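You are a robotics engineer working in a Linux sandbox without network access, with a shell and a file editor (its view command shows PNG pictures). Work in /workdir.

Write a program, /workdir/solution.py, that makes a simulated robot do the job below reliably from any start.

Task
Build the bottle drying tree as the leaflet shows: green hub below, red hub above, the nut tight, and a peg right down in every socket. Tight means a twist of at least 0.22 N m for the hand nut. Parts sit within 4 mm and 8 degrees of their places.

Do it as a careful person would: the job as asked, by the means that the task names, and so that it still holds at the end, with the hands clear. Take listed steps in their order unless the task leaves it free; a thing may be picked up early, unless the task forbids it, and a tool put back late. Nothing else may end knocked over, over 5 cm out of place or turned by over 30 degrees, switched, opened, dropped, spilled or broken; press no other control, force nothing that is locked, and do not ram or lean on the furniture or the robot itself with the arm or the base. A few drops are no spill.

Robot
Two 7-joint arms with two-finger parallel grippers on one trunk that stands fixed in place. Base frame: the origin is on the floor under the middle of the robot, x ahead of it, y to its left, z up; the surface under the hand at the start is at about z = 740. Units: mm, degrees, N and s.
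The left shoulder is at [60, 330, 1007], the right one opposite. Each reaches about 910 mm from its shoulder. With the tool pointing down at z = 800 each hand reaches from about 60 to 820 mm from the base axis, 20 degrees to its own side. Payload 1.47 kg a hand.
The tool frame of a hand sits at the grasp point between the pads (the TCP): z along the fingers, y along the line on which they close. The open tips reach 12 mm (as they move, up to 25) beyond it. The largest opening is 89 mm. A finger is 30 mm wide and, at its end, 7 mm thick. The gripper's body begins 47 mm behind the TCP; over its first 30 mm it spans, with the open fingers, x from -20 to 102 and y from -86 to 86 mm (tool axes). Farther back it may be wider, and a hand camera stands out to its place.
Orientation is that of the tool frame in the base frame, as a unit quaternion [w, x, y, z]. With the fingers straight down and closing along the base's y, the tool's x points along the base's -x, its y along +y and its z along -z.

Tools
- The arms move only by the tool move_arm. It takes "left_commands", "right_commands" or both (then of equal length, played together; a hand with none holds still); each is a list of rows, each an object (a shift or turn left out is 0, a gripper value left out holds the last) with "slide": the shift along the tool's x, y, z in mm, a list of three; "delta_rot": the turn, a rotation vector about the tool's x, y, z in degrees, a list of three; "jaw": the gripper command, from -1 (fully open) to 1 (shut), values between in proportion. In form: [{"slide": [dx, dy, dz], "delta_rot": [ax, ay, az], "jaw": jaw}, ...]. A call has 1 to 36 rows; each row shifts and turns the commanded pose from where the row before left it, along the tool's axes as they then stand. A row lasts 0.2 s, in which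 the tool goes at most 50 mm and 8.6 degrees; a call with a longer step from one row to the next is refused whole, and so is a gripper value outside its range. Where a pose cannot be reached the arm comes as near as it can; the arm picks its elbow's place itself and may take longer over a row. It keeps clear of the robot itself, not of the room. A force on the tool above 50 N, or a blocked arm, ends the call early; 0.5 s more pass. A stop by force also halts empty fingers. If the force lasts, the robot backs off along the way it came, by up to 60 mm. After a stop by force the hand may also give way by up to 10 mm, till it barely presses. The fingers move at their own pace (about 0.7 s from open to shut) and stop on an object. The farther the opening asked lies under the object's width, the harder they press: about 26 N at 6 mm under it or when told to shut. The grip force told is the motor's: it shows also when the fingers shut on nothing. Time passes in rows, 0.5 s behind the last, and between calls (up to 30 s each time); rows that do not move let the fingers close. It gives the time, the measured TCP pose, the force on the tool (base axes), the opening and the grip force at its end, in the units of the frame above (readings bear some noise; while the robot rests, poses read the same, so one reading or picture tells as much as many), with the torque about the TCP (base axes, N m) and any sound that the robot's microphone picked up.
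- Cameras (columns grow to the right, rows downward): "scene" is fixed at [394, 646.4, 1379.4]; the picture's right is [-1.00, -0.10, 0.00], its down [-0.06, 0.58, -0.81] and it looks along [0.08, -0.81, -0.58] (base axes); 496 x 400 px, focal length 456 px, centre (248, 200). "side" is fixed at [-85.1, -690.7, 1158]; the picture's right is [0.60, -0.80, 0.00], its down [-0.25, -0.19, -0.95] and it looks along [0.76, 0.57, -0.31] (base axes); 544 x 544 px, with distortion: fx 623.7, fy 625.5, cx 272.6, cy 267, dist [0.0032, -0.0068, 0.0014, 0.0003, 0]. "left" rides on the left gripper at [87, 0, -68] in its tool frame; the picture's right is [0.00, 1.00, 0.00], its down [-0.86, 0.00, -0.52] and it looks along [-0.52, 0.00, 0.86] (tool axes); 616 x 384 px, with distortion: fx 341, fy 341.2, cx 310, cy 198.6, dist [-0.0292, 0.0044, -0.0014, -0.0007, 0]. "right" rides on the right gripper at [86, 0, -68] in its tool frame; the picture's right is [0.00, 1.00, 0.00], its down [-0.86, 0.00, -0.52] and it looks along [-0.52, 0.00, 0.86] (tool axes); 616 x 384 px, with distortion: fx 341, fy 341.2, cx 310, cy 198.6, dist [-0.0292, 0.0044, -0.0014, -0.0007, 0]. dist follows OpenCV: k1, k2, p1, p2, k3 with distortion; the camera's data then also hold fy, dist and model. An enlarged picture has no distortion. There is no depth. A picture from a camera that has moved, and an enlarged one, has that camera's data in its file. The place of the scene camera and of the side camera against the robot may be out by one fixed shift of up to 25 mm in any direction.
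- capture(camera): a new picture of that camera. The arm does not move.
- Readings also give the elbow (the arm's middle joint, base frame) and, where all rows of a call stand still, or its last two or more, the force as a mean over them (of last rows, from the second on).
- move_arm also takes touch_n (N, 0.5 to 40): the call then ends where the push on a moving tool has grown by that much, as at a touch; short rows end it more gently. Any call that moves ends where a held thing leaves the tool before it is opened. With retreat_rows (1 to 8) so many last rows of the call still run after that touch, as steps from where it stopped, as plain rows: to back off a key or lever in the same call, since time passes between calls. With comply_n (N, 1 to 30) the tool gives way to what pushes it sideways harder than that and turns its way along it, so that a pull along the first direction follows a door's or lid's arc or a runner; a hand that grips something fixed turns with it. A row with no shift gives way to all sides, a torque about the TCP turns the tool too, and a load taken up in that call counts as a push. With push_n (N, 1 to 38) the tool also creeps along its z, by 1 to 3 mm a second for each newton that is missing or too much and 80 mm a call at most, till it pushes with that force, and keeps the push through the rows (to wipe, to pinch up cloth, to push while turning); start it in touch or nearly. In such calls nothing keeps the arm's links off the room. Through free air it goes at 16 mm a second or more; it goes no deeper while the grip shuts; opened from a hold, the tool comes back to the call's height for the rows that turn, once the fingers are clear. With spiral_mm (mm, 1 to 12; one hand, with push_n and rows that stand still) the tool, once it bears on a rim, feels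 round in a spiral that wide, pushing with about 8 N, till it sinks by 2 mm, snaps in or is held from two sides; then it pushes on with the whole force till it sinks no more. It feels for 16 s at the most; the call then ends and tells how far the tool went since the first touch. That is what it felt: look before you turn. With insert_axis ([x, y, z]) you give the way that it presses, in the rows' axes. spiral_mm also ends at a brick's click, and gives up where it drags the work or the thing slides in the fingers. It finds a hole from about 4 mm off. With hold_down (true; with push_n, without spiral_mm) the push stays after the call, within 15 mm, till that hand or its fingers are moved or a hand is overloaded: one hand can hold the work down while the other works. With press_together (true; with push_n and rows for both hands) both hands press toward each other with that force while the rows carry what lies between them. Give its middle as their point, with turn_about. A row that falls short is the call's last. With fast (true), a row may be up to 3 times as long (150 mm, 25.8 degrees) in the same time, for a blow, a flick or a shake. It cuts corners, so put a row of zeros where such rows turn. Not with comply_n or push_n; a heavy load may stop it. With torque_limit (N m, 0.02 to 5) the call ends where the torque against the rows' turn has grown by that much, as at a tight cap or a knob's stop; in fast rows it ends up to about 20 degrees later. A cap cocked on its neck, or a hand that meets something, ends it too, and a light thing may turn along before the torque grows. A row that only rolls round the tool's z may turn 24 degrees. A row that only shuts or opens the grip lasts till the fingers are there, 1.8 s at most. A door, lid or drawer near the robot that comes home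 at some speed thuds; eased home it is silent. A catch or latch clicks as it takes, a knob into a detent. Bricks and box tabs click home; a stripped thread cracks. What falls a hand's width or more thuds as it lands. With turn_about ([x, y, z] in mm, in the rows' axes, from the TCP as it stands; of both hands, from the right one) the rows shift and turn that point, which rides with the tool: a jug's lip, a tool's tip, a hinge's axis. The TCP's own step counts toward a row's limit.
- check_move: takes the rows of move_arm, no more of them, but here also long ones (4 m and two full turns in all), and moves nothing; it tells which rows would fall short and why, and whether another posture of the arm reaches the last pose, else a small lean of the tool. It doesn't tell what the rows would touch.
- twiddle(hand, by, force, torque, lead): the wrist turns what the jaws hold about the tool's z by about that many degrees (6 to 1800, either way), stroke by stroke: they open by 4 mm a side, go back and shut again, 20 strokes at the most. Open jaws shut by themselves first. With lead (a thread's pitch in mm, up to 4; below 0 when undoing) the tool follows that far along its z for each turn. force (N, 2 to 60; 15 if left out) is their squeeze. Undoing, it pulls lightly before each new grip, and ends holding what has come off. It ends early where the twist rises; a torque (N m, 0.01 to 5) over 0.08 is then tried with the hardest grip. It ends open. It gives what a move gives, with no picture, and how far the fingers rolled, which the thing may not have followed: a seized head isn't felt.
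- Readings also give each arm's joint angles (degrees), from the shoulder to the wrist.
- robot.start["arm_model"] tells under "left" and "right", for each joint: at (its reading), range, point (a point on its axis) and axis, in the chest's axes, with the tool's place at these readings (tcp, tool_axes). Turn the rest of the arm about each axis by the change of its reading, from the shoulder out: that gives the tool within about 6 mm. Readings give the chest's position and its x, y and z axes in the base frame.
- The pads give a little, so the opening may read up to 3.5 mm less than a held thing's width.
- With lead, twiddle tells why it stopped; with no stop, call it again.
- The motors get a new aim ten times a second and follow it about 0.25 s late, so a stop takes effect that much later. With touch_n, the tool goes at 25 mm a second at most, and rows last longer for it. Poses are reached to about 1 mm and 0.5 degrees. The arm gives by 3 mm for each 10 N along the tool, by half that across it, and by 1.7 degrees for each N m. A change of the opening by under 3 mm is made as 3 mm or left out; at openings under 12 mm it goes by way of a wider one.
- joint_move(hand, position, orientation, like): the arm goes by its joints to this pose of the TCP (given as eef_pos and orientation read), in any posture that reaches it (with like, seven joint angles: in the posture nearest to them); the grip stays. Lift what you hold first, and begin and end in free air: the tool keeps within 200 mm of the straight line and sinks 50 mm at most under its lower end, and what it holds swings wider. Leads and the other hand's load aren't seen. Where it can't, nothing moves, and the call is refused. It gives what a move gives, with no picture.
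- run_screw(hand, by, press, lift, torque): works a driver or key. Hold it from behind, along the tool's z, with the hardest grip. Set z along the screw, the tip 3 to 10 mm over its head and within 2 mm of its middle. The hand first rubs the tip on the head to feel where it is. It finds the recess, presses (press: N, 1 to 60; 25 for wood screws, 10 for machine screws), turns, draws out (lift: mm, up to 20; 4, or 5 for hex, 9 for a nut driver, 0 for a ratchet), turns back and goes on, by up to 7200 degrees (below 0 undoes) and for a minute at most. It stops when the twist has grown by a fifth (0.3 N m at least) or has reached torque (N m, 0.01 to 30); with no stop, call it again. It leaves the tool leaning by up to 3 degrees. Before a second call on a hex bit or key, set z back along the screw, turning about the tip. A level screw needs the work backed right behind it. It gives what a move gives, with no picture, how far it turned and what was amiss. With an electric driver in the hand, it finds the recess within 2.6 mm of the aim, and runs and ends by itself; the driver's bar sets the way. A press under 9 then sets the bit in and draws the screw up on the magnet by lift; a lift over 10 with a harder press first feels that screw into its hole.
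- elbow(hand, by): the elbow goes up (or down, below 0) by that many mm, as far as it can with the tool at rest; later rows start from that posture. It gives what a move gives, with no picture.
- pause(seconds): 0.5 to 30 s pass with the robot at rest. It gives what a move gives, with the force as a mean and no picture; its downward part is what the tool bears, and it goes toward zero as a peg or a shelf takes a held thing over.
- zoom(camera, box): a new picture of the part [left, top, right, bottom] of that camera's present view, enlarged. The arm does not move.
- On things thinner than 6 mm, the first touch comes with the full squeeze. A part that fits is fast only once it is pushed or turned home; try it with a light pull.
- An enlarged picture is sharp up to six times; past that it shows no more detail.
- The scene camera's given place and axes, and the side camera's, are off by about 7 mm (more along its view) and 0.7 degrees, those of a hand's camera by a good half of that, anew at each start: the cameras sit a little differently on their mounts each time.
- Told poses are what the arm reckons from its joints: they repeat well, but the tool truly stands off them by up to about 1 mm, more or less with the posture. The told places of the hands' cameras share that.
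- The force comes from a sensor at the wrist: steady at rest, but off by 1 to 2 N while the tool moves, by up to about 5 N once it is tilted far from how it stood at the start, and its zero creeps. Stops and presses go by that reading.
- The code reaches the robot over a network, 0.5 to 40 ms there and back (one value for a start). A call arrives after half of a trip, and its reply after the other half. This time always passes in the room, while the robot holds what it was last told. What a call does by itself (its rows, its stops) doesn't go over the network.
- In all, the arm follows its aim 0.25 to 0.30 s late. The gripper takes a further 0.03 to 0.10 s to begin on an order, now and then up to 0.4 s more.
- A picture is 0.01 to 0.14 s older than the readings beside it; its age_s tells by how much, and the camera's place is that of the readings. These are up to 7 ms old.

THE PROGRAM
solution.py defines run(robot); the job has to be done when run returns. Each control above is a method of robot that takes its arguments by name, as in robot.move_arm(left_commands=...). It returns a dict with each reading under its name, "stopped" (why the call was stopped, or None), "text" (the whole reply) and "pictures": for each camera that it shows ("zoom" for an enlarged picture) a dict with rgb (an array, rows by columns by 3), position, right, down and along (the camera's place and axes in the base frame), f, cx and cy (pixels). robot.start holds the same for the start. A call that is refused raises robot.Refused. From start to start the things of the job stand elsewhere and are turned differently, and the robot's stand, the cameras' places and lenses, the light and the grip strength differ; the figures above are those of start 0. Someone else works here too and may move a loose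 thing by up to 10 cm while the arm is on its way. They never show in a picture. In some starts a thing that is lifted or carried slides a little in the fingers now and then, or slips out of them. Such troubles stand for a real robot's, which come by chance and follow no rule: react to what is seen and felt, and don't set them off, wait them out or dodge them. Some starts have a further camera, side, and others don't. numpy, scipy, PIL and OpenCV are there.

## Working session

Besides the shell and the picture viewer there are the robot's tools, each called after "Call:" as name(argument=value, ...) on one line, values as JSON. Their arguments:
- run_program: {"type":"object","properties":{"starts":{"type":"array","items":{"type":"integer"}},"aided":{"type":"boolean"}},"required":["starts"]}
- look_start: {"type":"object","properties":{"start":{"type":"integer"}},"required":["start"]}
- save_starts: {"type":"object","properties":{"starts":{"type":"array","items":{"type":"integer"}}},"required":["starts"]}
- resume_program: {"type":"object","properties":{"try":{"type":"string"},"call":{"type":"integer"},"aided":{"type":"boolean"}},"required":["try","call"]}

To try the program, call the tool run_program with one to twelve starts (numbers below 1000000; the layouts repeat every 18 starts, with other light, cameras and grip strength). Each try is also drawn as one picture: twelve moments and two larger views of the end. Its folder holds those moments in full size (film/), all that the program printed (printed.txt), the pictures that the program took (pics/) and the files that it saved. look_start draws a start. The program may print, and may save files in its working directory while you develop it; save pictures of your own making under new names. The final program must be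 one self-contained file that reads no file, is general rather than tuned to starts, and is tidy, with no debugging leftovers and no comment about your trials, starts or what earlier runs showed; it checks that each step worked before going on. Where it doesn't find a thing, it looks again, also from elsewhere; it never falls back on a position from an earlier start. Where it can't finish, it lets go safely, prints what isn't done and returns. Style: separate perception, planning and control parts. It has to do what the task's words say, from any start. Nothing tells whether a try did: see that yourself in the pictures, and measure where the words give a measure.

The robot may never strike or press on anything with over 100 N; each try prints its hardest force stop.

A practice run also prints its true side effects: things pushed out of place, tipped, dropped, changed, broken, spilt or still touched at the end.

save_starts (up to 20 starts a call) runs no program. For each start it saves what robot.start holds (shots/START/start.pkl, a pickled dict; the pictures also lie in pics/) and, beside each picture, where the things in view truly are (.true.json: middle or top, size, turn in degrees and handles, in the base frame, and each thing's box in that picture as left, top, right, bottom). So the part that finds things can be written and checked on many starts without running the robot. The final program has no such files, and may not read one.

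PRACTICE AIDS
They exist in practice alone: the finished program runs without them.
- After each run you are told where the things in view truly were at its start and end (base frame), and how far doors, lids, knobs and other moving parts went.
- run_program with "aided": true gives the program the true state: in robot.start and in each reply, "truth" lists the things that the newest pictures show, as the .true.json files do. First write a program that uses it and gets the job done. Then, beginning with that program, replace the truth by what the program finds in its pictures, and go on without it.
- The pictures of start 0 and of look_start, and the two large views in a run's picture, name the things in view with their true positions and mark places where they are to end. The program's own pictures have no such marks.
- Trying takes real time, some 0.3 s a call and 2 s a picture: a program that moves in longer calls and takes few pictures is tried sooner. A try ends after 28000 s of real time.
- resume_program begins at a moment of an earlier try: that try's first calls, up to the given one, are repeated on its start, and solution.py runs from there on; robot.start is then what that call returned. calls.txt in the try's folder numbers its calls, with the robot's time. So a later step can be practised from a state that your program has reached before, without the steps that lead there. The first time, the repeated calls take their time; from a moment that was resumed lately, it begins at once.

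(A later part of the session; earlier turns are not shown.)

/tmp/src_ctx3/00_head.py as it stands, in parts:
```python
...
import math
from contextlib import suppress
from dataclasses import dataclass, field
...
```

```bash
        self.scout.inspect_tree()

    def put_by(self, arm):
        """Frees the hand: a peg goes back in a block if it can, anything else on the table."""
        part = self.crew.held_by(arm)
        holes = self.bench.empty_holes() if part.kind is PEG and self.setbacks < 6 else []
        seat = self.crew.handiest(arm, holes) or self.crew.handiest(arm, self.bench.seats_on_table(part))
        if seat is None:
            raise Setback(f"there is no place to put the {part.kind.name} by")
        self.fitter.set_down(arm, part, seat)
        self.crew.stand_back()

    def fetch(self, kind, seats, later=()):
        """Gets a part in hand for one of the seats, sparing those that suit the later seats; gives arm, part, seat."""
        for arm in filter(self.crew.held_by, self.crew.arms):
            seat = self.crew.handiest(arm, seats) if self.setbacks % 2 else None
            if seat:
                return arm, self.crew.held_by(arm), seat
            self.put_by(arm)
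        for _ in range(4):
            fallen = [part for part in self.bench.loose(kind) if part.tumbled][:1]
            parts = fallen or self.bench.loose(kind)
            holds = FALLEN_PEG_GRIPS if fallen and kind is PEG else FITTING_GRIPS[kind]
            errands = [e for e in self.errands(parts, [*seats, *later * (not fallen)], holds) if e.seat in seats]
            if errands:
                return self.pick(max(errands, key=lambda errand: errand.cost))
            self.fitter.set_down(*self.pick(self.plan_relay(parts, seats)))
            self.crew.stand_back()
            if fallen:
                self.scout.survey()
        raise Setback(f"no hand can take the {kind.name} so as to fit it")

    def plan_relay(self, parts, seats):
        """An errand that brings one of the parts nearer to where a hand can take it to one of the seats."""
        part, kind = parts[0], parts[0].kind
        for stop in self.bench.empty_holes() if kind is PEG else self.bench.seats_on_table(part):
            if self.errands([stop], seats, FITTING_GRIPS[kind]):
                for errand in self.errands(parts, [stop], SHIFTING_GRIPS[kind]):
                    return errand
        for stop in self.bench.seats_on_table(part, (90, -90)) if part.tumbled and kind in LAYING_GRIPS else []:
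            for errand in self.errands(parts, [stop], LAYING_GRIPS[kind]):
                return errand
        raise Setback(f"no hand can get at the {kind.name}")

    def measure(self, part, seat):
        """How far over the bottom of its seat the camera shows the part."""
        height = self.scout.height_in(part, seat)
        if height is None:
            self.bench.lose(part)
            raise Setback(f"the {part.kind.name} does not show in its place")
        return height

    def stack(self, kind):
        part, seat = self.bench.one(kind), self.bench.seat_on_post(kind)
        if self.bench.occupant(seat):
            errands = self.errands([part], [seat], FITTING_GRIPS[kind])
            if not errands:
                raise Setback(f"no hand can get at the {kind.name}")
            arm = self.pick(errands[0], 0.0)[0]
        else:
            arm = self.fetch(kind, [seat])[0]
        (self.fitter.screw_on if kind is NUT else self.fitter.slide_on)(arm, part, seat)
        if abs(self.measure(part, seat)) > FELT_HOME:
            raise Setback(f"the {kind.name} is not right down")
        return part

    def open_sockets(self, kind):
        return [seat for seat in self.bench.seats_for_pegs(self.bench.one(kind))
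                if self.bench.occupant(seat) not in self.done]

    def add_peg(self, kind):
        now, later = self.open_sockets(kind), self.open_sockets(RED_HUB) if kind is GREEN_HUB else []
        seat = next(filter(self.bench.occupant, now), None)
        if seat is None:
            arm, peg, seat = self.fetch(PEG, now, later)
            self.fitter.plug_in(arm, peg, seat)
        peg = self.bench.occupant(seat)
        if abs(self.measure(peg, seat)) > SEEN_HOME and abs(self.fitter.press_home(peg, seat)) > FELT_HOME:
            raise Setback("the peg is not right down")
        peg.local = seat.local
        return peg

    def carry_out(self):
        """Gives the names of the steps that could not be done."""
        steps = self.steps()
        while len(self.done) < len(steps) and self.setbacks < ATTEMPTS:
            name, action, kind = steps[len(self.done)]
            try:
                if self.setbacks or not self.done:
                    self.take_stock()
                self.crew.stand_back()
                self.done.append(action(kind))
                self.tried, self.setbacks = [], 0
            except Setback as setback:
                print(f"Setback with {name}: {setback}")
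                self.setbacks += 1
        return [name for name, _, _ in steps[len(self.done):]]

    def leave(self):
        """Puts by what is still held, and takes the hands clear."""
        self.crew.note_losses()
        for arm in filter(self.crew.held_by, self.crew.arms):
            try:
                self.put_by(arm)
            except Setback as setback:
                print(f"Setback on leaving: {setback}")
        with suppress(Setback):
            self.crew.stand_back()


def run(robot):
    job = Job(robot)
    undone = job.carry_out()
    job.leave()
    print("Not done: " + "; ".join(undone) if undone else "The drying tree is built.")
EOF
python - <<'EOF'
from ed import sub
P='src/55_crew.py'
sub(P,'''    def go_to_lookout(''','''    def handiest(self, arm, seats):
        """The seat to which the arm can best take what it holds, or None."""
        part = self.held_by(arm)
        hold = inverse(part.local)
        costs = [self.rate(arm, put_routes(seat, hold[None]), opening_for(part.kind, hold))[0].min() for seat in seats]
        return seats[np.argmin(costs)] if np.isfinite(costs).any() else None

    def leeway(self, arm):
        """The two tool poses, up to 28 mm to either side, that the hand is free to go to."""
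        tools = arm.pose @ shift(np.outer(np.linspace(-28, 28, 9), Y))
        joints, reached = arm.kinematics.solve(tools, np.tile(arm.joints, (9, 1)))
        room = self.obstacles(arm).clearance(arm.kinematics, joints, arm.opening, self.load(arm))
        free = reached & (room > min(room[4] - 1, 7))
        return [tools[4 + side * np.cumprod(free[4 + side::side]).sum()] for side in (-1, 1)]

    def go_to_lookout(''')
sub(P,'''            arm, chosen = self.aim(arms or self.arms, aims @ shift(-distance * Z), costs)
            costs += 6 * np.exp(-length(turn_of(inverse(aims[chosen]) @ aims)) / 45)
            yield arm
''','''            arm, chosen = self.aim(arms or self.arms, aims @ shift(-distance * Z), costs)
            if arm:
                costs += 6 * np.exp(-length(turn_of(inverse(aims[chosen]) @ aims)) / 45)
                yield arm
''')
sub(P,'''        """Brings the camera of the handiest arm to one of those poses; gives the arm and the pose's number."""''','''        """Brings the nearest camera that can get there to one of those poses; gives its arm and the pose's number."""''')
sub(P,'''        raise NoWay("no camera can be brought to look there")''','''        return None, None''')
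sub(P,"grid(np.arange(0, 360, 20.0), slants)","grid(ALL_ROUND, slants)")
EOF
cd /workdir; dev/build.sh && python -c "import solution"
```

```text
2009 solution.pyTraceback (most recent call last):
  File "<string>", line 1, in <module>
    import solution
  File "/workdir/solution.py", line 1706, in <module>
    class Fitter:
    ...<144 lines>...
            return height
  File "/workdir/solution.py", line 1742, in Fitter
    @contextmanager
     ^^^^^^^^^^^^^^
NameError: name 'contextmanager' is not defined
```

```bash
cd /workdir && sed -i 's/from contextlib import suppress/from contextlib import contextmanager, suppress/' src/00_head.py && wc -l src/*.py && cat src/00_head.py src/10_parts.py src/20_fit.py
```

```text
  205 src/00_head.py
  219 src/10_parts.py
  238 src/20_fit.py
  128 src/30_find.py
   94 src/35_bench.py
  194 src/40_plan.py
  135 src/45_errands.py
  168 src/50_control.py
  122 src/55_crew.py
  193 src/60_scout.py
  157 src/70_hands.py
  156 src/80_task.py
 2009 total
"""Builds the bottle drying tree: green hub, spacer, red hub, hand nut, then the eight pegs.

Units are mm, degrees and N. Poses are 4 x 4 matrices, in the base frame unless named otherwise.
"""
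import itertools
import math
from contextlib import contextmanager, suppress
from dataclasses import dataclass, field

import cv2
import numpy as np
from scipy.optimize import least_squares, linear_sum_assignment
from scipy.spatial.transform import Rotation

# ======================================================================================
# Geometry
# ======================================================================================

X, Y, Z = np.eye(3)


def unit(v):
    v = np.asarray(v, float)
    return v / np.maximum(np.linalg.norm(v, axis=-1, keepdims=True), 1e-12)


def length(v):
    return np.linalg.norm(v, axis=-1)


def frame(axes=np.eye(3), origin=(0, 0, 0)):
    """Pose(s) from rotation matrices and origins."""
    axes, origin = np.asarray(axes, float), np.asarray(origin, float)
    pose = np.zeros(np.broadcast_shapes(axes.shape[:-2], origin.shape[:-1]) + (4, 4))
    pose[..., :3, :3], pose[..., :3, 3], pose[..., 3, 3] = axes, origin, 1
    return pose


def shift(v):
    return frame(origin=v)


def turn(vector):
    """Pose(s) that turn by rotation vectors."""
    return frame(Rotation.from_rotvec(np.asarray(vector, float), degrees=True).as_matrix())


def spin(axis, angle):
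    return turn(np.multiply.outer(angle, axis))


def turn_of(pose):
    return Rotation.from_matrix(pose[..., :3, :3]).as_rotvec(degrees=True)


def nudge(six):
    """Pose(s) from shifts and rotation vectors."""
    return shift(six[..., :3]) @ turn(six[..., 3:])


def inverse(pose):
    back = np.swapaxes(pose[..., :3, :3], -1, -2)
    return frame(back, -(back @ pose[..., :3, 3, None])[..., 0])


def rotate(pose, vectors):
    return np.asarray(vectors, float) @ np.swapaxes(pose[..., :3, :3], -1, -2)


def place(pose, points):
    origin = pose[..., :3, 3]
    return rotate(pose, points) + (origin if np.ndim(points) == 1 else origin[..., None, :])


def frame_along(axis, origin=(0, 0, 0)):
    """A pose whose z is the axis and whose y is level."""
    z = unit(axis)
    y = unit(np.cross(Z, z)) if abs(z[2]) < 0.9999 else unit(np.cross(z, X))
    return frame(np.array([np.cross(y, z), y, z]).T, origin)


def upright(x, y, z, yaw=0.0):
    return shift([x, y, z]) @ spin(Z, yaw)


def yaw_of(pose):
    return math.degrees(math.atan2(pose[1, 0], pose[0, 0]))


def angle_between(a, b):
    return np.degrees(np.arccos(np.clip(np.sum(unit(a) * unit(b), -1), -1, 1)))


def wrap(angle, period=360.0):
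    return (angle + period / 2) % period - period / 2


def grid(*values):
    """All combinations of the values, one flat array for each argument."""
    return [g.ravel() for g in np.meshgrid(*values, indexing="ij")]


def circle(radius, z=0.0, count=48):
    a = np.linspace(0, 2 * np.pi, count, endpoint=False)
    return np.c_[radius * np.cos(a), radius * np.sin(a), np.full(count, z)]


class Rod:
    """A solid cylinder along the z of its pose."""

    def __init__(self, radius, low, high, pose=np.eye(4)):
        self.radius, self.low, self.high, self.pose = radius, low, high, pose

    def hides(self, points, eye, grow):
        back = inverse(self.pose)
        p = place(back, points)
        d = place(back, eye) - p + 1e-9
        a, b = np.sum(d[:, :2] ** 2, 1), np.sum(p[:, :2] * d[:, :2], 1)
        root = b * b - a * (np.sum(p[:, :2] ** 2, 1) - (self.radius + grow) ** 2)
        half = np.sqrt(np.maximum(root, 0))
        ends = (np.array([[self.low - grow], [self.high + grow]]) - p[:, 2]) / d[:, 2]
        enter = np.maximum(np.maximum((-b - half) / a, ends.min(0)), 0)
        leave = np.minimum(np.minimum((-b + half) / a, ends.max(0)), 1)
        return (root > 0) & (enter < leave)

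    def sides(self, eye, count):
        """Points and directions of the two lines that bound the rod as seen from the eye."""
        e = place(inverse(self.pose), eye)
        spread = math.acos(min(1.0, self.radius / max(length(e[:2]), 1e-6)))
        a, z = grid(math.atan2(e[1], e[0]) + np.array([-spread, spread]),
                    np.linspace(self.low + 1, self.high - 1, count))
        points = np.c_[self.radius * np.cos(a), self.radius * np.sin(a), z]
        return place(self.pose, points), np.tile(self.pose[:3, 2], (len(a), 1))


class Box:
    """A solid box between two corners."""

    def __init__(self, low, high):
        self.low, self.high = np.minimum(low, high) * 1.0, np.maximum(low, high) * 1.0

    def hides(self, points, eye, grow):
        d = eye - points + 1e-9
        a, b = (self.low - grow - points) / d, (self.high + grow - points) / d
        return np.maximum(np.minimum(a, b).max(1), 0) < np.minimum(np.maximum(a, b).min(1), 1)

    def corners(self):
        return np.transpose(grid(*np.transpose([self.low, self.high])))


class Shape:
    """The edges that a thing shows in a picture, and the solids that hide edges.

    A rounded edge is given by the core of its rounding, with a bulge from there to its surface.
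    """

    def __init__(self):
        self.points, self.directions, self.bulges = np.zeros((3, 0, 3))
        self.solids, self.outlined = [], []

    def edge(self, points, directions, bulges=0.0):
        self.points = np.vstack([self.points, points])
        self.bulges = np.vstack([self.bulges, np.broadcast_to(bulges, points.shape)])
        self.directions = np.vstack([self.directions, unit(np.broadcast_to(directions, points.shape))])

    def line(self, a, b, count):
        self.edge(np.linspace(a, b, count + 2)[1:-1], np.subtract(b, a))

    def curve(self, points, bulges=0.0):
        self.edge(points, np.roll(points, -1, 0) - np.roll(points, 1, 0), bulges)

    def ring(self, radius, z, count=48, pose=np.eye(4)):
        self.curve(place(pose, circle(radius, z, count)))

    def rectangle(self, half_x, half_y, z, count):
        corners = [(half_x, half_y, z), (-half_x, half_y, z), (-half_x, -half_y, z), (half_x, -half_y, z)]
        for i in range(4):
            self.line(corners[i - 1], corners[i], count)

    def rod(self, radius, low, high, count=16, pose=np.eye(4)):
        self.solids.append(Rod(radius, low, high, pose))
        if count:
            self.outlined.append((self.solids[-1], count))

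    def box(self, half_x, half_y, low, high, upright_count, top_count):
        self.solids.append(Box([-half_x, -half_y, low], [half_x, half_y, high]))
        self.rectangle(half_x, half_y, high, top_count)
        for x, y in zip(*grid([-half_x, half_x], [-half_y, half_y])):
            self.line((x, y, low), (x, y, high), upright_count)

    def outline(self, eye):
        """Points and directions of all edges, for an eye given in the shape's own frame."""
        across, radii = unit(np.cross(self.directions, eye - self.points)), length(self.bulges)[:, None]
        reach = np.sum(across * self.bulges, 1, keepdims=True)
        points = self.points + self.bulges + across * (np.clip(math.sqrt(2) * reach, -radii, radii) - reach)
        pieces = [(points, self.directions)] + [rod.sides(eye, n) for rod, n in self.outlined]
        return np.vstack([p for p, _ in pieces]), np.vstack([d for _, d in pieces])

    def hides(self, points, eye, grow):
        hidden = np.zeros(len(points), bool)
        for solid in self.solids:
            hidden |= solid.hides(points, eye, grow)
        return hidden


# ======================================================================================
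# The parts and the hand. A part's frame sits in the middle of its underside, z up.
# ======================================================================================

TABLE_Z = 740.0
COLLAR_Z, SHOULDER_Z, STUD_Z = 34.0, 192.5, 207.0
HUB_HEIGHT, SPACER_HEIGHT, NUT_HEIGHT, PEG_LENGTH = 60.0, 40.0, 23.0, 120.0
HALF_BORE, HALF_POST, THREAD_PITCH = 6.35, 5.85, 1.25
SOCKET_DEPTH, HOLE_DEPTH = 27.0, 25.0
BLOCK_HOLES = [shift([x, y, 5.0]) for x, y in zip(*grid([-25.0, 25.0], [-40.0, 40.0]))]
SEAT_Z = {"green hub": COLLAR_Z, "spacer": COLLAR_Z + HUB_HEIGHT,
          "red hub": COLLAR_Z + HUB_HEIGHT + SPACER_HEIGHT, "nut": COLLAR_Z + 2 * HUB_HEIGHT + SPACER_HEIGHT}


@dataclass(eq=False)
class Kind:
    """What is known of a kind of part.

    balls (x, y, z, radius) stand for it in collision checks; period is the least turn that leaves it
    looking the same; patch is the colour, radius and height of the patch that it makes seen from above.
    """
    name: str
    shape: Shape
    balls: np.ndarray
    period: float = 360.0
    width: float = 0.0
    height: float = 0.0
    patch: tuple = ()
    mouths: list = field(default_factory=list)


def balls_at(centres, radius):
    return np.c_[np.atleast_2d(centres), np.full(len(np.atleast_2d(centres)), radius)]


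def column(radius, low, high, count, pose=np.eye(4)):
    return balls_at(place(pose, np.outer(np.linspace(low, high, count), Z)), radius)


def make_hub(colour, first_socket):
    mouths = [spin(Z, first_socket + 90 * i) @ shift([37.5, 0, 34.5]) @ spin(Y, 42.0) for i in range(4)]
    shape, balls = Shape(), [column(16, 8, 52, 4)]
    shape.rod(16, 0, HUB_HEIGHT)
    for end in (0, HUB_HEIGHT):
        shape.ring(16, end)
        shape.rectangle(HALF_BORE, HALF_BORE, end, 8)
    for mouth in mouths:
        shape.rod(9.75, -30, 0, 10, mouth)
        shape.rod(9.75, -36, -29, 0, mouth)
        shape.ring(9.75, 0, 24, mouth)
        shape.ring(7.5, 0, 20, mouth)
        balls += [column(10, -22, -8, 3, mouth), balls_at(place(mouth, circle(7.5, -2.5, 6)), 3.5)]
    return Kind(f"{colour} hub", shape, np.vstack(balls), 90, 32.0, HUB_HEIGHT, (colour, 32, 30), mouths)


def make_spacer():
    shape = Shape()
    shape.rod(15, 0, SPACER_HEIGHT, 20)
    for end in (0, SPACER_HEIGHT):
        shape.ring(15, end)
        shape.rectangle(HALF_BORE, HALF_BORE, end, 10)
    return Kind("spacer", shape, column(15.5, 8, 32, 3), 90, 30.0, SPACER_HEIGHT, ("white", 17, 20))


def make_nut():
    shape = Shape()
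    lobes = 17.18 + 1.37 * np.cos(6 * np.linspace(0, 2 * np.pi, 96, endpoint=False))
    for z, outward in ((6.33, -1), (19.03, 1)):
        shape.curve(circle(lobes, z, 96), 1.33 * unit(circle(1, outward, 96)))
    for radius, z in ((13, 20.36), (10.4, 0), (4.1, 0)):
        shape.ring(radius, z, 24)
    for radius, low, high in ((10.4, 0, 6), (16.9, 5.3, 20.06), (12.7, 20, 22.5)):
        shape.rod(radius, low, high, 0)
    for i in range(6):
        shape.rod(4.5, 5.5, 19.86, 0, spin(Z, 60 * i) @ shift([15.2, 0, 0]))
    return Kind("nut", shape, balls_at(circle(8, 12, 6), 12), 60, 39.0, NUT_HEIGHT, ("black", 18, 14))


def make_peg():
    shape = Shape()
    shape.rod(5.6, 3, PEG_LENGTH - 3, 14)
    for z, outward in ((3, -1), (PEG_LENGTH - 3, 1)):
        shape.curve(circle(2.6, z, 36), 3 * unit(circle(1, outward, 36)))
    return Kind("peg", shape, column(6, 5, PEG_LENGTH - 5, 12), 360, 11.2, PEG_LENGTH, ("tan", 56, 12))


def make_block():
    shape = Shape()
    shape.box(45, 60, 0, 30, 6, 24)
    shape.rectangle(45, 60, 0, 12)
    for hole in BLOCK_HOLES:
        shape.ring(6.7, HOLE_DEPTH, 12, hole)
    centres = np.transpose(grid(np.linspace(-32, 32, 4), np.linspace(-47, 47, 5), [16]))
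    return Kind("block", shape, balls_at(centres, 18), 180, 90.0, 30.0, ("wood", 56, 20))


def make_post():
    """Its frame is on the shoulder between the square shank and the threaded stud."""
    shape, stud = Shape(), STUD_Z - SHOULDER_Z
    shape.box(HALF_POST, HALF_POST, COLLAR_Z - SHOULDER_Z, 0, 70, 8)
    shape.rod(4, 0, stud - 2, 8)
    shape.ring(3, stud, 16)
    return Kind("post", shape, np.vstack([column(8.5, -14, -4, 2), column(4.5, 3.5, stud - 4, 2)]), 90, 12.0)


def make_dish():
    shape = Shape()
    shape.ring(104.3, 30.2, 120)
    shape.ring(100.3, 28.4, 120)
    shape.ring(54, 8.3, 60)
    shape.ring(54, 18.9, 60)
    shape.rod(54, 8.3, 18.9, 0)
    rings = [(101, 26, 72, 6), (96, 12, 36, 9), (72, -11, 24, 20), (45, 9, 24, 11), (28, 4, 10, 16)]
    balls = [balls_at(circle(radius, z, count), size) for radius, z, count, size in rings]
    balls += [column(20, 16, 16, 1), column(8.5, 40, 170, 18)]
    return Kind("dish", shape, np.vstack(balls), 90, 210.0, STUD_Z, ("grey", 102, 26))


LEAFLET_WIDTH, LEAFLET_TOP = 420.0, np.array([139.0, 0, 265.0])


def make_leaflet():
    """Its frame is in the middle of its foot edge; it leans back along x."""
    across, up = grid(np.linspace(-0.5, 0.5, 15), np.linspace(0, 1, 12))
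    sheet = np.outer(across, LEAFLET_WIDTH * Y) + np.outer(up, LEAFLET_TOP)
    shape, corner = Shape(), LEAFLET_WIDTH / 2 * Y
    shape.line(-corner + 2 * Z, corner + 2 * Z, 40)
    for side in (-corner, corner):
        shape.line(side, side + LEAFLET_TOP, 30)
    return Kind("leaflet", shape, balls_at(sheet + [10, 0, -7], 25))


GREEN_HUB, RED_HUB = make_hub("green", 45), make_hub("red", 0)
SPACER, NUT, PEG, BLOCK = make_spacer(), make_nut(), make_peg(), make_block()
DISH, POST, LEAFLET = make_dish(), make_post(), make_leaflet()
COMES_WITH = {DISH: [(POST, shift(SHOULDER_Z * Z))], BLOCK: [(PEG, hole) for hole in BLOCK_HOLES]}


def end_for_end(kind):
    return shift(kind.height * Z) @ spin(Y, 180)


class Thing:
    """A part, and where it is believed to be: in the base frame, or riding on a holder.

    One that is astray may lie any way up, somewhere round that place.
    """

    def __init__(self, kind, local, holder=None):
        self.kind, self.local, self.holder, self.astray = kind, local, holder, False

    @property
    def pose(self):
        return self.local if self.holder is None else self.holder.pose @ self.local

    @property
    def middle(self):
        return place(self.pose, self.kind.height / 2 * Z)

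    @property
    def tumbled(self):
        """Whether it lies loose in any other way than upright on the table."""
        return self.holder is None and (self.local[2, 2] < 0.998 or self.local[2, 3] > TABLE_Z + 4)

    def put(self, pose, holder=None):
        self.local, self.holder = (pose if holder is None else inverse(holder.pose) @ pose), holder

    def balls(self, pose=None):
        return np.c_[place(self.pose if pose is None else pose, self.kind.balls[:, :3]), self.kind.balls[:, 3]]


class Seat(Thing):
    """Where a part is to go. It comes in along the seat's z, and is in free air from depth mm above it.

    lie is the pose of the seated part in the seat's frame.
    """

    def __init__(self, kind, local, holder=None, depth=0.0, lie=np.eye(4)):
        super().__init__(kind, local, holder)
        self.depth, self.lie = depth, lie

    def height_of(self, part):
        return (inverse(self.pose) @ part.pose @ inverse(self.lie))[2, 3]

    def tool_for(self, part, height):
        """The tool pose that puts a held part so high over the seat."""
        return self.pose @ shift(height * Z) @ self.lie @ inverse(part.local)


FULL_OPENING = 89.0
FINGERS_DOWN = frame(np.diag([-1.0, 1.0, -1.0]))


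def tip_reach(opening):
    """How far the finger tips stand out beyond the TCP."""
    return math.sqrt(53 ** 2 - (opening / 2 - 10) ** 2) - 28


def finger_boxes(opening):
    """Pad, back and knuckle of the finger on the tool's +y side."""
    gap, tip = opening / 2, tip_reach(opening)
    return [Box([-15, gap, tip - 41], [15, gap + 7, tip]), Box([-8.5, gap, tip - 41], [8.5, gap + 14, tip - 10]),
            Box([-14, gap + 1, -47], [14, gap + 17, tip - 38])]


def hand_boxes(opening):
    """The hand's +y half; all but the finger are padded."""
    body = [([-7, opening / 2, -90], [7, 57 + 0.34 * opening, tip_reach(opening) - 52]),
            ([-23, 0, -80], [32, 52, -47]), ([-38, 0, -185], [38, 56, -80]), ([-57, 0, -120], [-33, 17, -84]),
            ([74, 0, -101], [110, 14, -66]), ([35, 0, -130], [85, 6, -88])]
    return finger_boxes(opening) + [Box(np.subtract(low, 2), np.add(high, 2)) for low, high in body]


def fingers_shape(opening):
    shape, boxes = Shape(), finger_boxes(opening)
    shape.solids = [Box(box.low * [1, side, 1], box.high * [1, side, 1]) for box in boxes for side in (1, -1)]
    return shape


# ======================================================================================
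# Perception: pictures, and fitting the edges of a shape to them
# ======================================================================================

EDGE_SPACING, FAINT_EDGE, CLEAR_EDGE = 1.5, 0.008, 0.02
GOOD_SUPPORT, SURE_SUPPORT = 0.6, 0.85


class View:
    """A picture without lens distortion, the pose of its camera, and the (shape, pose) of what blocks its sight."""

    def __init__(self, picture, pose, blockers=()):
        self.pose, self.blockers = pose, list(blockers)
        self.f, self.centre = float(picture["f"]), np.array([picture["cx"], picture["cy"]], float)
        self.rgb = np.asarray(picture["rgb"], np.uint8)
        self.size = np.array(self.rgb.shape[1::-1])
        if picture.get("dist") is not None:
            ideal = np.array([[self.f, 0, self.centre[0]], [0, self.f, self.centre[1]], [0, 0, 1]])
            lens = ideal.copy()
            lens[1, 1] = picture.get("fy", self.f)
            maps = cv2.initUndistortRectifyMap(lens, np.asarray(picture["dist"], float), None, ideal,
                                               tuple(self.size.tolist()), cv2.CV_32FC1)
            self.rgb = cv2.remap(self.rgb, *maps, cv2.INTER_LINEAR, borderMode=cv2.BORDER_REPLICATE)

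    def project(self, points, pose=None):
        """Pixels and depths of points; pose stands in for the camera's own."""
        local = place(inverse(self.pose if pose is None else pose), points)
        depth = np.maximum(local[..., 2], 1.0)
        return self.f * local[..., :2] / depth[..., None] + self.centre, depth

    def contains(self, pixels, margin=0.0):
        return np.all((pixels >= margin) & (pixels <= self.size - 1 - margin), -1)

    def at_depth(self, pixel, depth):
        return place(self.pose, np.r_[(pixel - self.centre) / self.f, 1.0] * depth)

    def on_level(self, pixel, z):
        """Where the ray through the pixel meets the level z."""
        drop = self.at_depth(pixel, 1.0)[2] - self.pose[2, 3]
        return self.at_depth(pixel, (z - self.pose[2, 3]) / min(drop, -1e-3))

    def bring_out_wood(self):
        """Trades brightness for hue, in which a peg differs from the table and from its own shadow."""
        colour = self.rgb.astype(np.float32) + 15
        hue = np.log(colour) @ np.float32([1, -1.35, 0.35])
        self.rgb = np.dstack([0.3 * colour + 80, np.minimum(300 * (hue - np.median(hue)), 90)])

    def blocked(self, points, grow):
        """Which points lie behind one of the blockers, these grown by so many mm."""
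        hidden = np.zeros(len(points), bool)
        for shape, pose in self.blockers:
            hidden |= shape.hides(place(inverse(pose), points), place(inverse(pose), self.pose[:3, 3]), grow)
        return hidden

    def edges_of(self, shape, pose, margin=0.5):
        """The shape's edge points in sight, margin mm inside the picture: points, pixels, normals, px per mm."""
        eye = place(inverse(pose), self.pose[:3, 3])
        points, directions = shape.outline(eye)
        pixels, depth = self.project(place(pose, points))
        along = self.project(place(pose, points + 0.1 * directions))[0] - pixels
        scale = self.f / np.median(depth)
        seen = self.contains(pixels, margin * scale) & ~shape.hides(points, eye, -0.05)
        seen &= length(along) > 0.012 * self.f / depth
        seen = np.flatnonzero(seen & ~self.blocked(place(pose, points), 0.8))
        seen = seen[np.unique(pixels[seen] // (EDGE_SPACING * scale) @ [1, 1e4], return_index=True)[1]]
        normals = unit(along[:, ::-1] * [1, -1])
        return points[seen], pixels[seen], normals[seen], scale

    def edge_candidates(self, pixels, normals, reach, scale):
        """Offsets (px) and contrasts of the colour edges along each normal, out to reach px on either side."""
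        step = max(0.5, reach / 24)
        blur = max(0.8, 0.7 * step, 0.13 * scale)
        image = cv2.GaussianBlur(self.rgb.astype(np.float32), (0, 0), blur)
        offsets = np.arange(-math.ceil(reach / step) - 2, math.ceil(reach / step) + 3) * step
        spots = pixels[:, None] + offsets[None, :, None] * normals[:, None]
        sideways = 2 * blur * (normals[:, ::-1] * [1, -1])[:, None]
        colours = np.mean([cv2.remap(image, (spots + k * sideways).astype(np.float32), None, cv2.INTER_CUBIC,
                                     borderMode=cv2.BORDER_REPLICATE) for k in range(-2, 3)], 0)
        change = length(colours[:, 2:] - colours[:, :-2]) / (2 * step) * max(1.0, 0.85 * blur)
        contrast = change / (length(colours).mean(1, keepdims=True) + 40)
        before, here, after = contrast[:, :-2], contrast[:, 1:-1], contrast[:, 2:]
        peak = (here > before) & (here >= after) & (here > FAINT_EDGE) & (here > 0.2 * here.max(1, keepdims=True))
        between = 0.5 * (before - after) / np.minimum(before - 2 * here + after, -1e-9)
        return offsets[2:-2] + np.clip(between, -1, 1) * step, peak * here


def clarity(contrast):
    return contrast ** 2 / (contrast ** 2 + CLEAR_EDGE ** 2)


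def borne_out(views, shape, pose):
    """Which of the shape's edge points the views bear out; their share is called the pose's support."""
    found = []
    for view in views:
        _, pixels, normals, scale = view.edges_of(shape, pose)
        if len(pixels) >= 12:
            tolerance = max(1.0, 0.3 * scale)
            places, contrasts = view.edge_candidates(pixels, normals, 4 * tolerance, scale)
            on_edge = (contrasts * (np.abs(places) < tolerance)).max(1)
            found += list(on_edge > np.minimum(0.9 * contrasts.max(1), CLEAR_EDGE))
    return np.array(found or [False])


class Guess:
    """A pose, and how far it may be off along and about the axes of a pivot (a pose in the thing's frame).

    A change is six such amounts.
    """

    def __init__(self, pose, span, pivot=np.eye(4)):
        self.pose, self.span, self.pivot = pose, np.asarray(span, float), pivot

    def after(self, change):
        return self.pose @ self.pivot @ nudge(change) @ inverse(self.pivot)

    def slopes(self, view, points, change):
        """The pixels of the thing's points, and how they move with each of the six amounts."""
        pixels = view.project(place(self.after(change + 0.01 * np.eye(7, 6)), points))[0]
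        return pixels[6], (pixels[:6] - pixels[6]) / 0.01

    def shifted_to(self, view, point, pixel, change):
        """The change, with the likeliest shift added that brings the thing's point to that pixel."""
        now, slopes = self.slopes(view, point, change)
        gain = self.span[:3, None] ** 2 * slopes[:3]
        return change + np.r_[gain @ np.linalg.solve(slopes[:3].T @ gain + 9 * np.eye(2), pixel - now), 0, 0, 0]


def fit_shape(views, shape, guess, change, reach):
    """Goes on from the change, which may be reach mm off, until the shape's edges lie on those in the views."""
    firmness = (2 / guess.span) ** 2

    def clues(view, reach):
        points, pixels, normals, scale = view.edges_of(shape, guess.after(change))
        if len(points) < 12:
            return None
        window, slopes = max(reach * scale, 3.0), np.sum(guess.slopes(view, points, change)[1] * normals, 2).T
        return (slopes, window) + view.edge_candidates(pixels, normals, window, scale)

    reaches = [reach, reach]
    while reaches[-1] > 0.6:
        reaches.append(reaches[-1] / 2)
    for reach in reaches:
        evidence, start = list(filter(None, (clues(view, reach) for view in views))), change
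        for narrowing in (0.8, 0.6, 0.45, 0.35, 0.3, 0.3):
            stiffness, pull = np.diag(firmness), -change * firmness
            for slopes, window, places, contrasts in evidence:
                gaps, width = places - (slopes @ (change - start))[:, None], narrowing * window
                belief = clarity(contrasts) * np.exp(-0.5 * (gaps / width) ** 2)
                best = np.arange(len(gaps)), belief.argmax(1)
                weighted = slopes.T * belief[best] / (3 * width) ** 2
                stiffness, pull = stiffness + weighted @ slopes, pull + weighted @ gaps[best]
            change = change + np.linalg.solve(stiffness, pull)
    return change


def slide_outlines(view, shape, poses, reach, grain):
    """Slides the outline at each pose over the picture, up to reach mm in steps of grain mm.

    Gives each pose's best score, and the slide (px) that leads to it.
    """
    outlines = [view.edges_of(shape, pose, -reach) for pose in poses]
    shrink = min(1.0, 1 / (grain * outlines[0][3]))
    image = cv2.resize(view.rgb.astype(np.float32), None, fx=shrink, fy=shrink, interpolation=cv2.INTER_AREA)
    image = cv2.GaussianBlur(image, (0, 0), 0.7)
    across, down = (cv2.Sobel(image, cv2.CV_32F, *order) / 8 for order in ((1, 0), (0, 1)))
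    change = np.array([length(math.cos(a) * across + math.sin(a) * down) for a in np.arange(12) * np.pi / 12])
    strongest = change.max(0) + 1e-6
    evidence = (change / strongest) ** 8 * clarity(strongest / (length(image) + 40))
    steps = math.ceil(reach * outlines[0][3] * shrink)
    pad = 2 * steps + 2
    evidence = np.pad(evidence, ((0, 0), (pad, pad), (pad, pad)), constant_values=0.2)
    windows = np.lib.stride_tricks.sliding_window_view(evidence, (2 * steps + 1,) * 2, (1, 2))
    scores, slides = np.zeros(len(poses)), np.zeros((len(poses), 2))
    for i, (_, pixels, normals, _) in enumerate(outlines):
        if len(pixels) >= 12:
            corner = np.rint((pixels + 0.5) * shrink - 0.5).astype(int) + pad - steps
            corner = np.clip(corner, 0, np.array(windows.shape[2:0:-1]) - 1)
            slant = np.rint(np.arctan2(normals[:, 1], normals[:, 0]) * 12 / np.pi).astype(int) % 12
            total = windows[slant, corner[:, 1], corner[:, 0]].sum(0) / (len(pixels) + 30)
            scores[i], slides[i] = total.max(), np.unravel_index(total.argmax(), total.shape)[::-1]
    return scores, (slides - steps) / shrink


def locate(views, shape, guess, grain=1.0):
    """The pose within the guess's span that the views bear out best, and its support."""
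    view, middle, random = views[0], shape.points.mean(0), np.random.default_rng(0)

    def fitted(change):
        change = fit_shape(views, shape, guess, change, 2.5 * grain)
        return borne_out(views, shape, guess.after(change)).mean() - 0.02 * np.sum((change / guess.span) ** 2), change

    support, best = fitted(np.zeros(6))
    for share in (1, 0.3, 1, 0.3):
        if support > SURE_SUPPORT:
            break
        centre = best * (share < 1)
        pixel = guess.slopes(view, middle, centre)[0]
        changes = [guess.shifted_to(view, middle, pixel, centre + share * guess.span * random.uniform(-1, 1, 6))
                   for _ in range(80)]
        scores, slides = slide_outlines(view, shape, guess.after(np.array(changes)), share * max(guess.span[:3]), grain)
        fits = [fitted(guess.shifted_to(view, middle, pixel + slides[i], changes[i])) for i in np.argsort(-scores)[:3]]
        support, best = max(fits + [(support, best)], key=lambda fit: fit[0])
    return guess.after(best), support


def locate_held(views, kind, pose):
    """The pose and support of a part between the pads, all in the tool's frame.

    It can slide, tip and roll there, but is taken to have stayed put unless that explains clearly less.
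    """
    hold, roll = inverse(pose), 0.1 if kind is PEG else 30
    pads = upright(0, 0, place(hold, 10 * Z)[2], yaw_of(hold @ spin(Z, 90)))
    stayed, slid = (locate(views, kind.shape, Guess(pose, span, pads))
                    for span in ([1.5, 2, 2, 1.5, 1.5, roll / 5], [1.5, 12, 12, 20, 1.5, roll]))
    explained = [borne_out(views, kind.shape, fit[0]).sum() for fit in (stayed, slid)]
    return slid if explained[1] > 1.1 * explained[0] else stayed


def locate_tumbled(views, kind, spot, reach):
    """The pose and support of a part that lies any way up, its middle within reach mm of the spot."""
    view, middle = views[0], shift(kind.height / 2 * Z)
    poses = frame(Rotation.from_quat(np.random.default_rng(0).normal(size=(1500, 4))).as_matrix(), spot)
    poses = poses[np.abs(poses[:, 2, 2]) <= (0.7 if kind is PEG else 1)] @ inverse(middle)
    blockers, view.blockers = view.blockers, []
    scores, slides = slide_outlines(view, kind.shape, poses, reach, 1.5)
    view.blockers, (pixel, depth), fits = blockers, view.project(spot), []
    for i in np.argsort(-scores)[:16]:
        pose = shift(view.at_depth(pixel + slides[i], depth) - spot) @ poses[i]
        for count, off in ((1, 4.0), (len(views), 12.0)):
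            guess = Guess(pose, [20, 20, 20, 25, 25, 25], middle)
            pose = guess.after(fit_shape(views[:count], kind.shape, guess, np.zeros(6), off))
        body = place(pose, kind.balls[:, :3])
        possible = min(each.blocked(body, 1.0).mean() for each in views) < 0.4
        possible &= len(views) == 1 or body[:, 2].min() > TABLE_Z + 3
        fits.append((pose, borne_out(views, kind.shape, pose).mean() * possible))
    return max(fits, key=lambda fit: fit[1])
```

```bash
cd /workdir && cat src/30_find.py src/35_bench.py
```

```text
# ======================================================================================
# Perception: finding things by their colour, and telling how they stand
# ======================================================================================

CELL = 4.0
FIELD = np.stack(np.meshgrid(np.arange(150, 1300, CELL), np.arange(-900, 900, CELL), indexing="ij"), -1)


def sort_colours(rgb):
    """Masks of the colours that matter. They are judged against the table's, which cancels light and cast."""
    colour = cv2.GaussianBlur(rgb.astype(np.float32), (0, 0), 1.0) + 6
    green = colour[..., 1]
    red, blue = np.log(colour[..., 0] / green), np.log(colour[..., 2] / green)
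    yellowest = blue <= np.percentile(blue, 25)
    red, blue = red - np.median(red[yellowest]), blue - np.median(blue[yellowest])
    table = ((np.abs(red) < 0.1) & (blue < 0.2)).astype(np.float32)
    light = np.log(green * (cv2.blur(table, (121, 121)) + 0.01)
                   / (cv2.blur(green * table, (121, 121)) + 0.01 * np.median(green[yellowest])))
    grey = (blue > 0.28) & (np.abs(red + 0.16) < 0.2)
    return {"table": table, "green": red < -0.4, "red": red > 0.5, "grey": grey, "white": grey & (light > -0.3),
            "black": grey & (light < -0.55), "wood": (red > 0.05) & (red < 0.3) & (blue > 0.05) & (blue < 0.33),
            "tan": np.abs(red + 0.35 * blue - 0.13) < 0.07}


def offsets_within(radius):
    steps = np.arange(-(radius // CELL), radius // CELL + 1) * CELL
    return np.stack(np.meshgrid(steps, steps, indexing="ij"), -1)


def share_under(layer, stencil):
    return cv2.filter2D(layer, -1, (stencil / stencil.sum()).astype(np.float32), borderType=cv2.BORDER_CONSTANT)


class Chart:
    """A wide view, sorted by colour and laid out over the table as if seen from above."""

    def __init__(self, view):
        self.view, self.masks = view, sort_colours(view.rgb)

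    def layer(self, colour, height=0.0):
        """Which cells of FIELD show the colour at that height over the table, and which are in sight."""
        points = np.dstack([FIELD, np.full(FIELD.shape[:2], TABLE_Z + height)])
        pixels = self.view.project(points)[0]
        seen = self.view.contains(pixels, 2)
        seen[seen] = ~self.view.blocked(points[seen], 3.0)
        shown = cv2.remap(self.masks[colour].astype(np.float32), pixels.astype(np.float32), None, cv2.INTER_LINEAR)
        return shown * seen, seen.astype(np.float32)

    def spots(self, kind):
        """Places where a patch of the kind's colour and size lies on the table, the likeliest first."""
        colour, radius, height = kind.patch
        (shown, seen), table = self.layer(colour, height), self.layer("table", height)[0]
        away = length(offsets_within(radius + 32))
        inside, around = away <= radius, (away > radius + 10) & (away <= radius + 32)
        in_sight = share_under(seen, around) + 1e-3
        score = share_under(shown, inside) + share_under(0.4 * (table - seen) - shown, around) / in_sight
        score *= (share_under(seen, inside) > 0.9) & (in_sight > 0.6)
        found = []
        while score.max() > 0.35 and len(found) < 3:
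            best = FIELD[np.unravel_index(score.argmax(), score.shape)]
            near = length(FIELD - best) < 2 * radius
            found.append(np.r_[FIELD[near & (score > score.max() - 0.05)].mean(0), TABLE_Z])
            score[near] = 0
        return found

    def blobs(self, kind):
        """Places close enough together to cover all that shows of the kind's colour."""
        colour, radius, height = kind.patch
        shown, disc, found = self.layer(colour, height)[0], length(offsets_within(radius)) <= radius, []
        while (area := share_under(shown, disc) * disc.sum() * CELL ** 2).max() > 400:
            near = length(FIELD - FIELD[np.unravel_index(area.argmax(), area.shape)]) < radius + 18
            found.append(np.r_[np.average(FIELD[near], 0, shown[near]), TABLE_Z + height])
            shown[near] = 0
        return found


def merged_layer(charts, colour):
    shown, seen = np.sum([chart.layer(colour) for chart in charts], 0)
    return shown / np.maximum(seen, 1)


def table_outline(charts):
    """Corners of the smallest convex patch that holds all that was seen of the table."""
    bare = cv2.morphologyEx((merged_layer(charts, "table") > 0.45).astype(np.uint8), cv2.MORPH_OPEN, np.ones((11, 11)))
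    return cv2.convexHull(FIELD[bare > 0].astype(np.float32))


def wall_behind(outline):
    """The upright plane (normal, offset) through the table's far edge."""
    toward_robot = rotate(spin(Z, wrap(cv2.minAreaRect(outline)[2], 90)), -X)
    return toward_robot, (outline[:, 0] @ toward_robot[:2]).min()


def find_leaflet(charts):
    """The leaflet's pose, from the long straight edge where white meets the table; None if it does not show."""
    white, table = merged_layer(charts, "white"), merged_layer(charts, "table")
    offsets, best_score, guess = offsets_within(LEAFLET_WIDTH / 2 + 70), 0.2, None
    for yaw in np.arange(-60, 60, 2.0):
        back, across = np.moveaxis(offsets @ spin(Z, yaw)[:2, :2], -1, 0)
        inside = (np.abs(back - 10) < 10) & (np.abs(across) < LEAFLET_WIDTH / 2)
        before = (np.abs(back + 10) < 10) & (np.abs(across) < LEAFLET_WIDTH / 2)
        score = share_under(white, inside) * share_under(table, before)
        for side in (-1, 1):
            beside = (np.abs(back - 20) < 20) & (np.abs(side * across - LEAFLET_WIDTH / 2 - 30) < 30)
            score *= np.clip(2 * share_under(table, beside), 0.5, 1)
        if score.max() > best_score:
            best_score, (x, y) = score.max(), FIELD[np.unravel_index(score.argmax(), score.shape)]
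            guess = Guess(upright(x, y, TABLE_Z, yaw), [16, 40, 4, 0.2, 0.2, 4])
    return guess and guess.after(fit_shape([chart.view for chart in charts], LEAFLET.shape, guess, np.zeros(6), 15))


def solve_mount(sightings):
    """How a camera sits off its told place, from sightings (told camera pose, hub in the camera's frame).

    Gives the correction, and by how much (mm) the sightings still disagree.
    """
    told, seen = np.swapaxes(sightings, 0, 1)
    seen, first = seen @ shift(40 * Z), told[0] @ seen[0]

    def misfit(values):
        misses = inverse(upright(*values[6:]) @ shift(40 * Z)) @ told @ nudge(values[:6]) @ seen
        return np.r_[misses[:, :3, 3].ravel() / 0.4, turn_of(misses).ravel() / 0.3,
                     values[:6] / [4, 4, 4, 0.5, 0.5, 0.5], (values[8] - TABLE_Z) / 0.5]

    solution = least_squares(misfit, np.r_[np.zeros(6), first[:3, 3], yaw_of(first)], loss="soft_l1", f_scale=2.0)
    return nudge(solution.x[:6]), 0.4 * np.abs(solution.fun[:3 * len(told)]).max()


# ======================================================================================
# What is believed of the workplace
# ======================================================================================


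class Bench:
    """What is believed of the table and of the things on it."""

    def __init__(self):
        self.things, self.outline = [], None

    def planes(self):
        """Until the table has been looked over, all up to above the tallest part counts as taken."""
        return [(Z, TABLE_Z + 225)] if self.outline is None else [(Z, TABLE_Z), wall_behind(self.outline)]

    def all(self, kind):
        return [thing for thing in self.things if thing.kind is kind]

    def one(self, kind):
        return next(iter(self.all(kind)), None)

    def riding_on(self, holder):
        return [thing for thing in self.things if thing.holder is holder]

    def loose(self, kind):
        return [thing for thing in self.all(kind) if thing.holder in [None] + self.all(BLOCK)]

    def lose(self, part):
        part.put(part.pose)
        part.astray = True

    def regain(self, part, pose):
        """Notes where a part that was astray has been found."""
        kind, middle = part.kind, shift(part.kind.height / 2 * Z)
        if kind is SPACER and pose[2, 2] < 0:
            pose = pose @ end_for_end(kind)
        if kind is PEG:
            ends = place(pose, [[0, 0, 0], [0, 0, PEG_LENGTH]])
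            if ends[:, 2].max() < TABLE_Z + 9:
                ends[:, 2] = TABLE_Z + kind.width / 2
            pose = frame_along(ends[1] - ends[0], ends.mean(0)) @ inverse(middle)
        part.put(pose)
        part.astray = False
        if not part.tumbled:
            part.put(upright(*pose[:2, 3], TABLE_Z, yaw_of(pose)))

    def placed(self, without=()):
        return [thing for thing in self.things if thing not in without and not thing.astray]

    def balls(self, without=()):
        return np.vstack([thing.balls() for thing in self.placed(without)] + [np.zeros((0, 4))])

    def seat_on_post(self, kind):
        return Seat(kind, shift(SEAT_Z[kind.name] * Z), self.one(DISH), STUD_Z - SEAT_Z[kind.name])

    def seats_for_pegs(self, holder):
        if holder.kind is BLOCK:
            return [Seat(PEG, hole, holder, HOLE_DEPTH) for hole in BLOCK_HOLES]
        return [Seat(PEG, mouth @ shift(-SOCKET_DEPTH * Z), holder, SOCKET_DEPTH) for mouth in holder.kind.mouths]

    def occupant(self, seat):
        riders = [thing for thing in self.riding_on(seat.holder) if thing.kind is seat.kind]
        return next((thing for thing in riders if length((inverse(seat.local) @ thing.local)[:2, 3]) < 8), None)

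    def empty_holes(self, holders=(BLOCK,)):
        seats = [seat for thing in self.things if thing.kind in holders for seat in self.seats_for_pegs(thing)]
        return [seat for seat in seats if not self.occupant(seat)]

    def empty_seats_near(self, part):
        """The seats into which the part may have got from where it was last, the nearest first."""
        seats = self.empty_holes((BLOCK, GREEN_HUB, RED_HUB)) if part.kind is PEG else [self.seat_on_post(part.kind)]
        away = [length((seat.pose - part.pose)[:2, 3]) for seat in seats]
        return [seats[i] for i in np.argsort(away) if away[i] < 120]

    def inset(self, spot):
        """How far the spot lies inside the table's edge; below 0 also behind the leaflet's foot."""
        inset = cv2.pointPolygonTest(self.outline, tuple(map(float, spot[:2])), True)
        for leaflet in self.all(LEAFLET):
            back, across, _ = place(inverse(leaflet.pose), spot)
            inset = min(inset, max(-back, abs(across) - LEAFLET_WIDTH / 2))
        return inset

    def seats_on_table(self, part, tips=(0,)):
        """Seats with room all round, the handiest first, in which the part is tipped by 0 or +-90 degrees."""
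        spots = np.transpose(grid(np.arange(300, 700, 40.0), np.arange(-400, 440, 40.0), [TABLE_Z]))
        kind, balls = part.kind, self.balls([part])
        balls[:, 2] = TABLE_Z
        room = np.minimum(distances(spots, balls), [self.inset(spot) for spot in spots])
        order = np.argsort(length(spots[:, :2] - [420, 0]) - 3 * np.minimum(room, 80))
        lies = [shift((kind.width if tip else kind.height) / 2 * Z) @ spin(Y, tip) @ shift(-kind.height / 2 * Z)
                for tip in tips]
        return [Seat(kind, shift(spot), lie=lie) for spot in spots[order][room[order] > 50][:12] for lie in lies]
```

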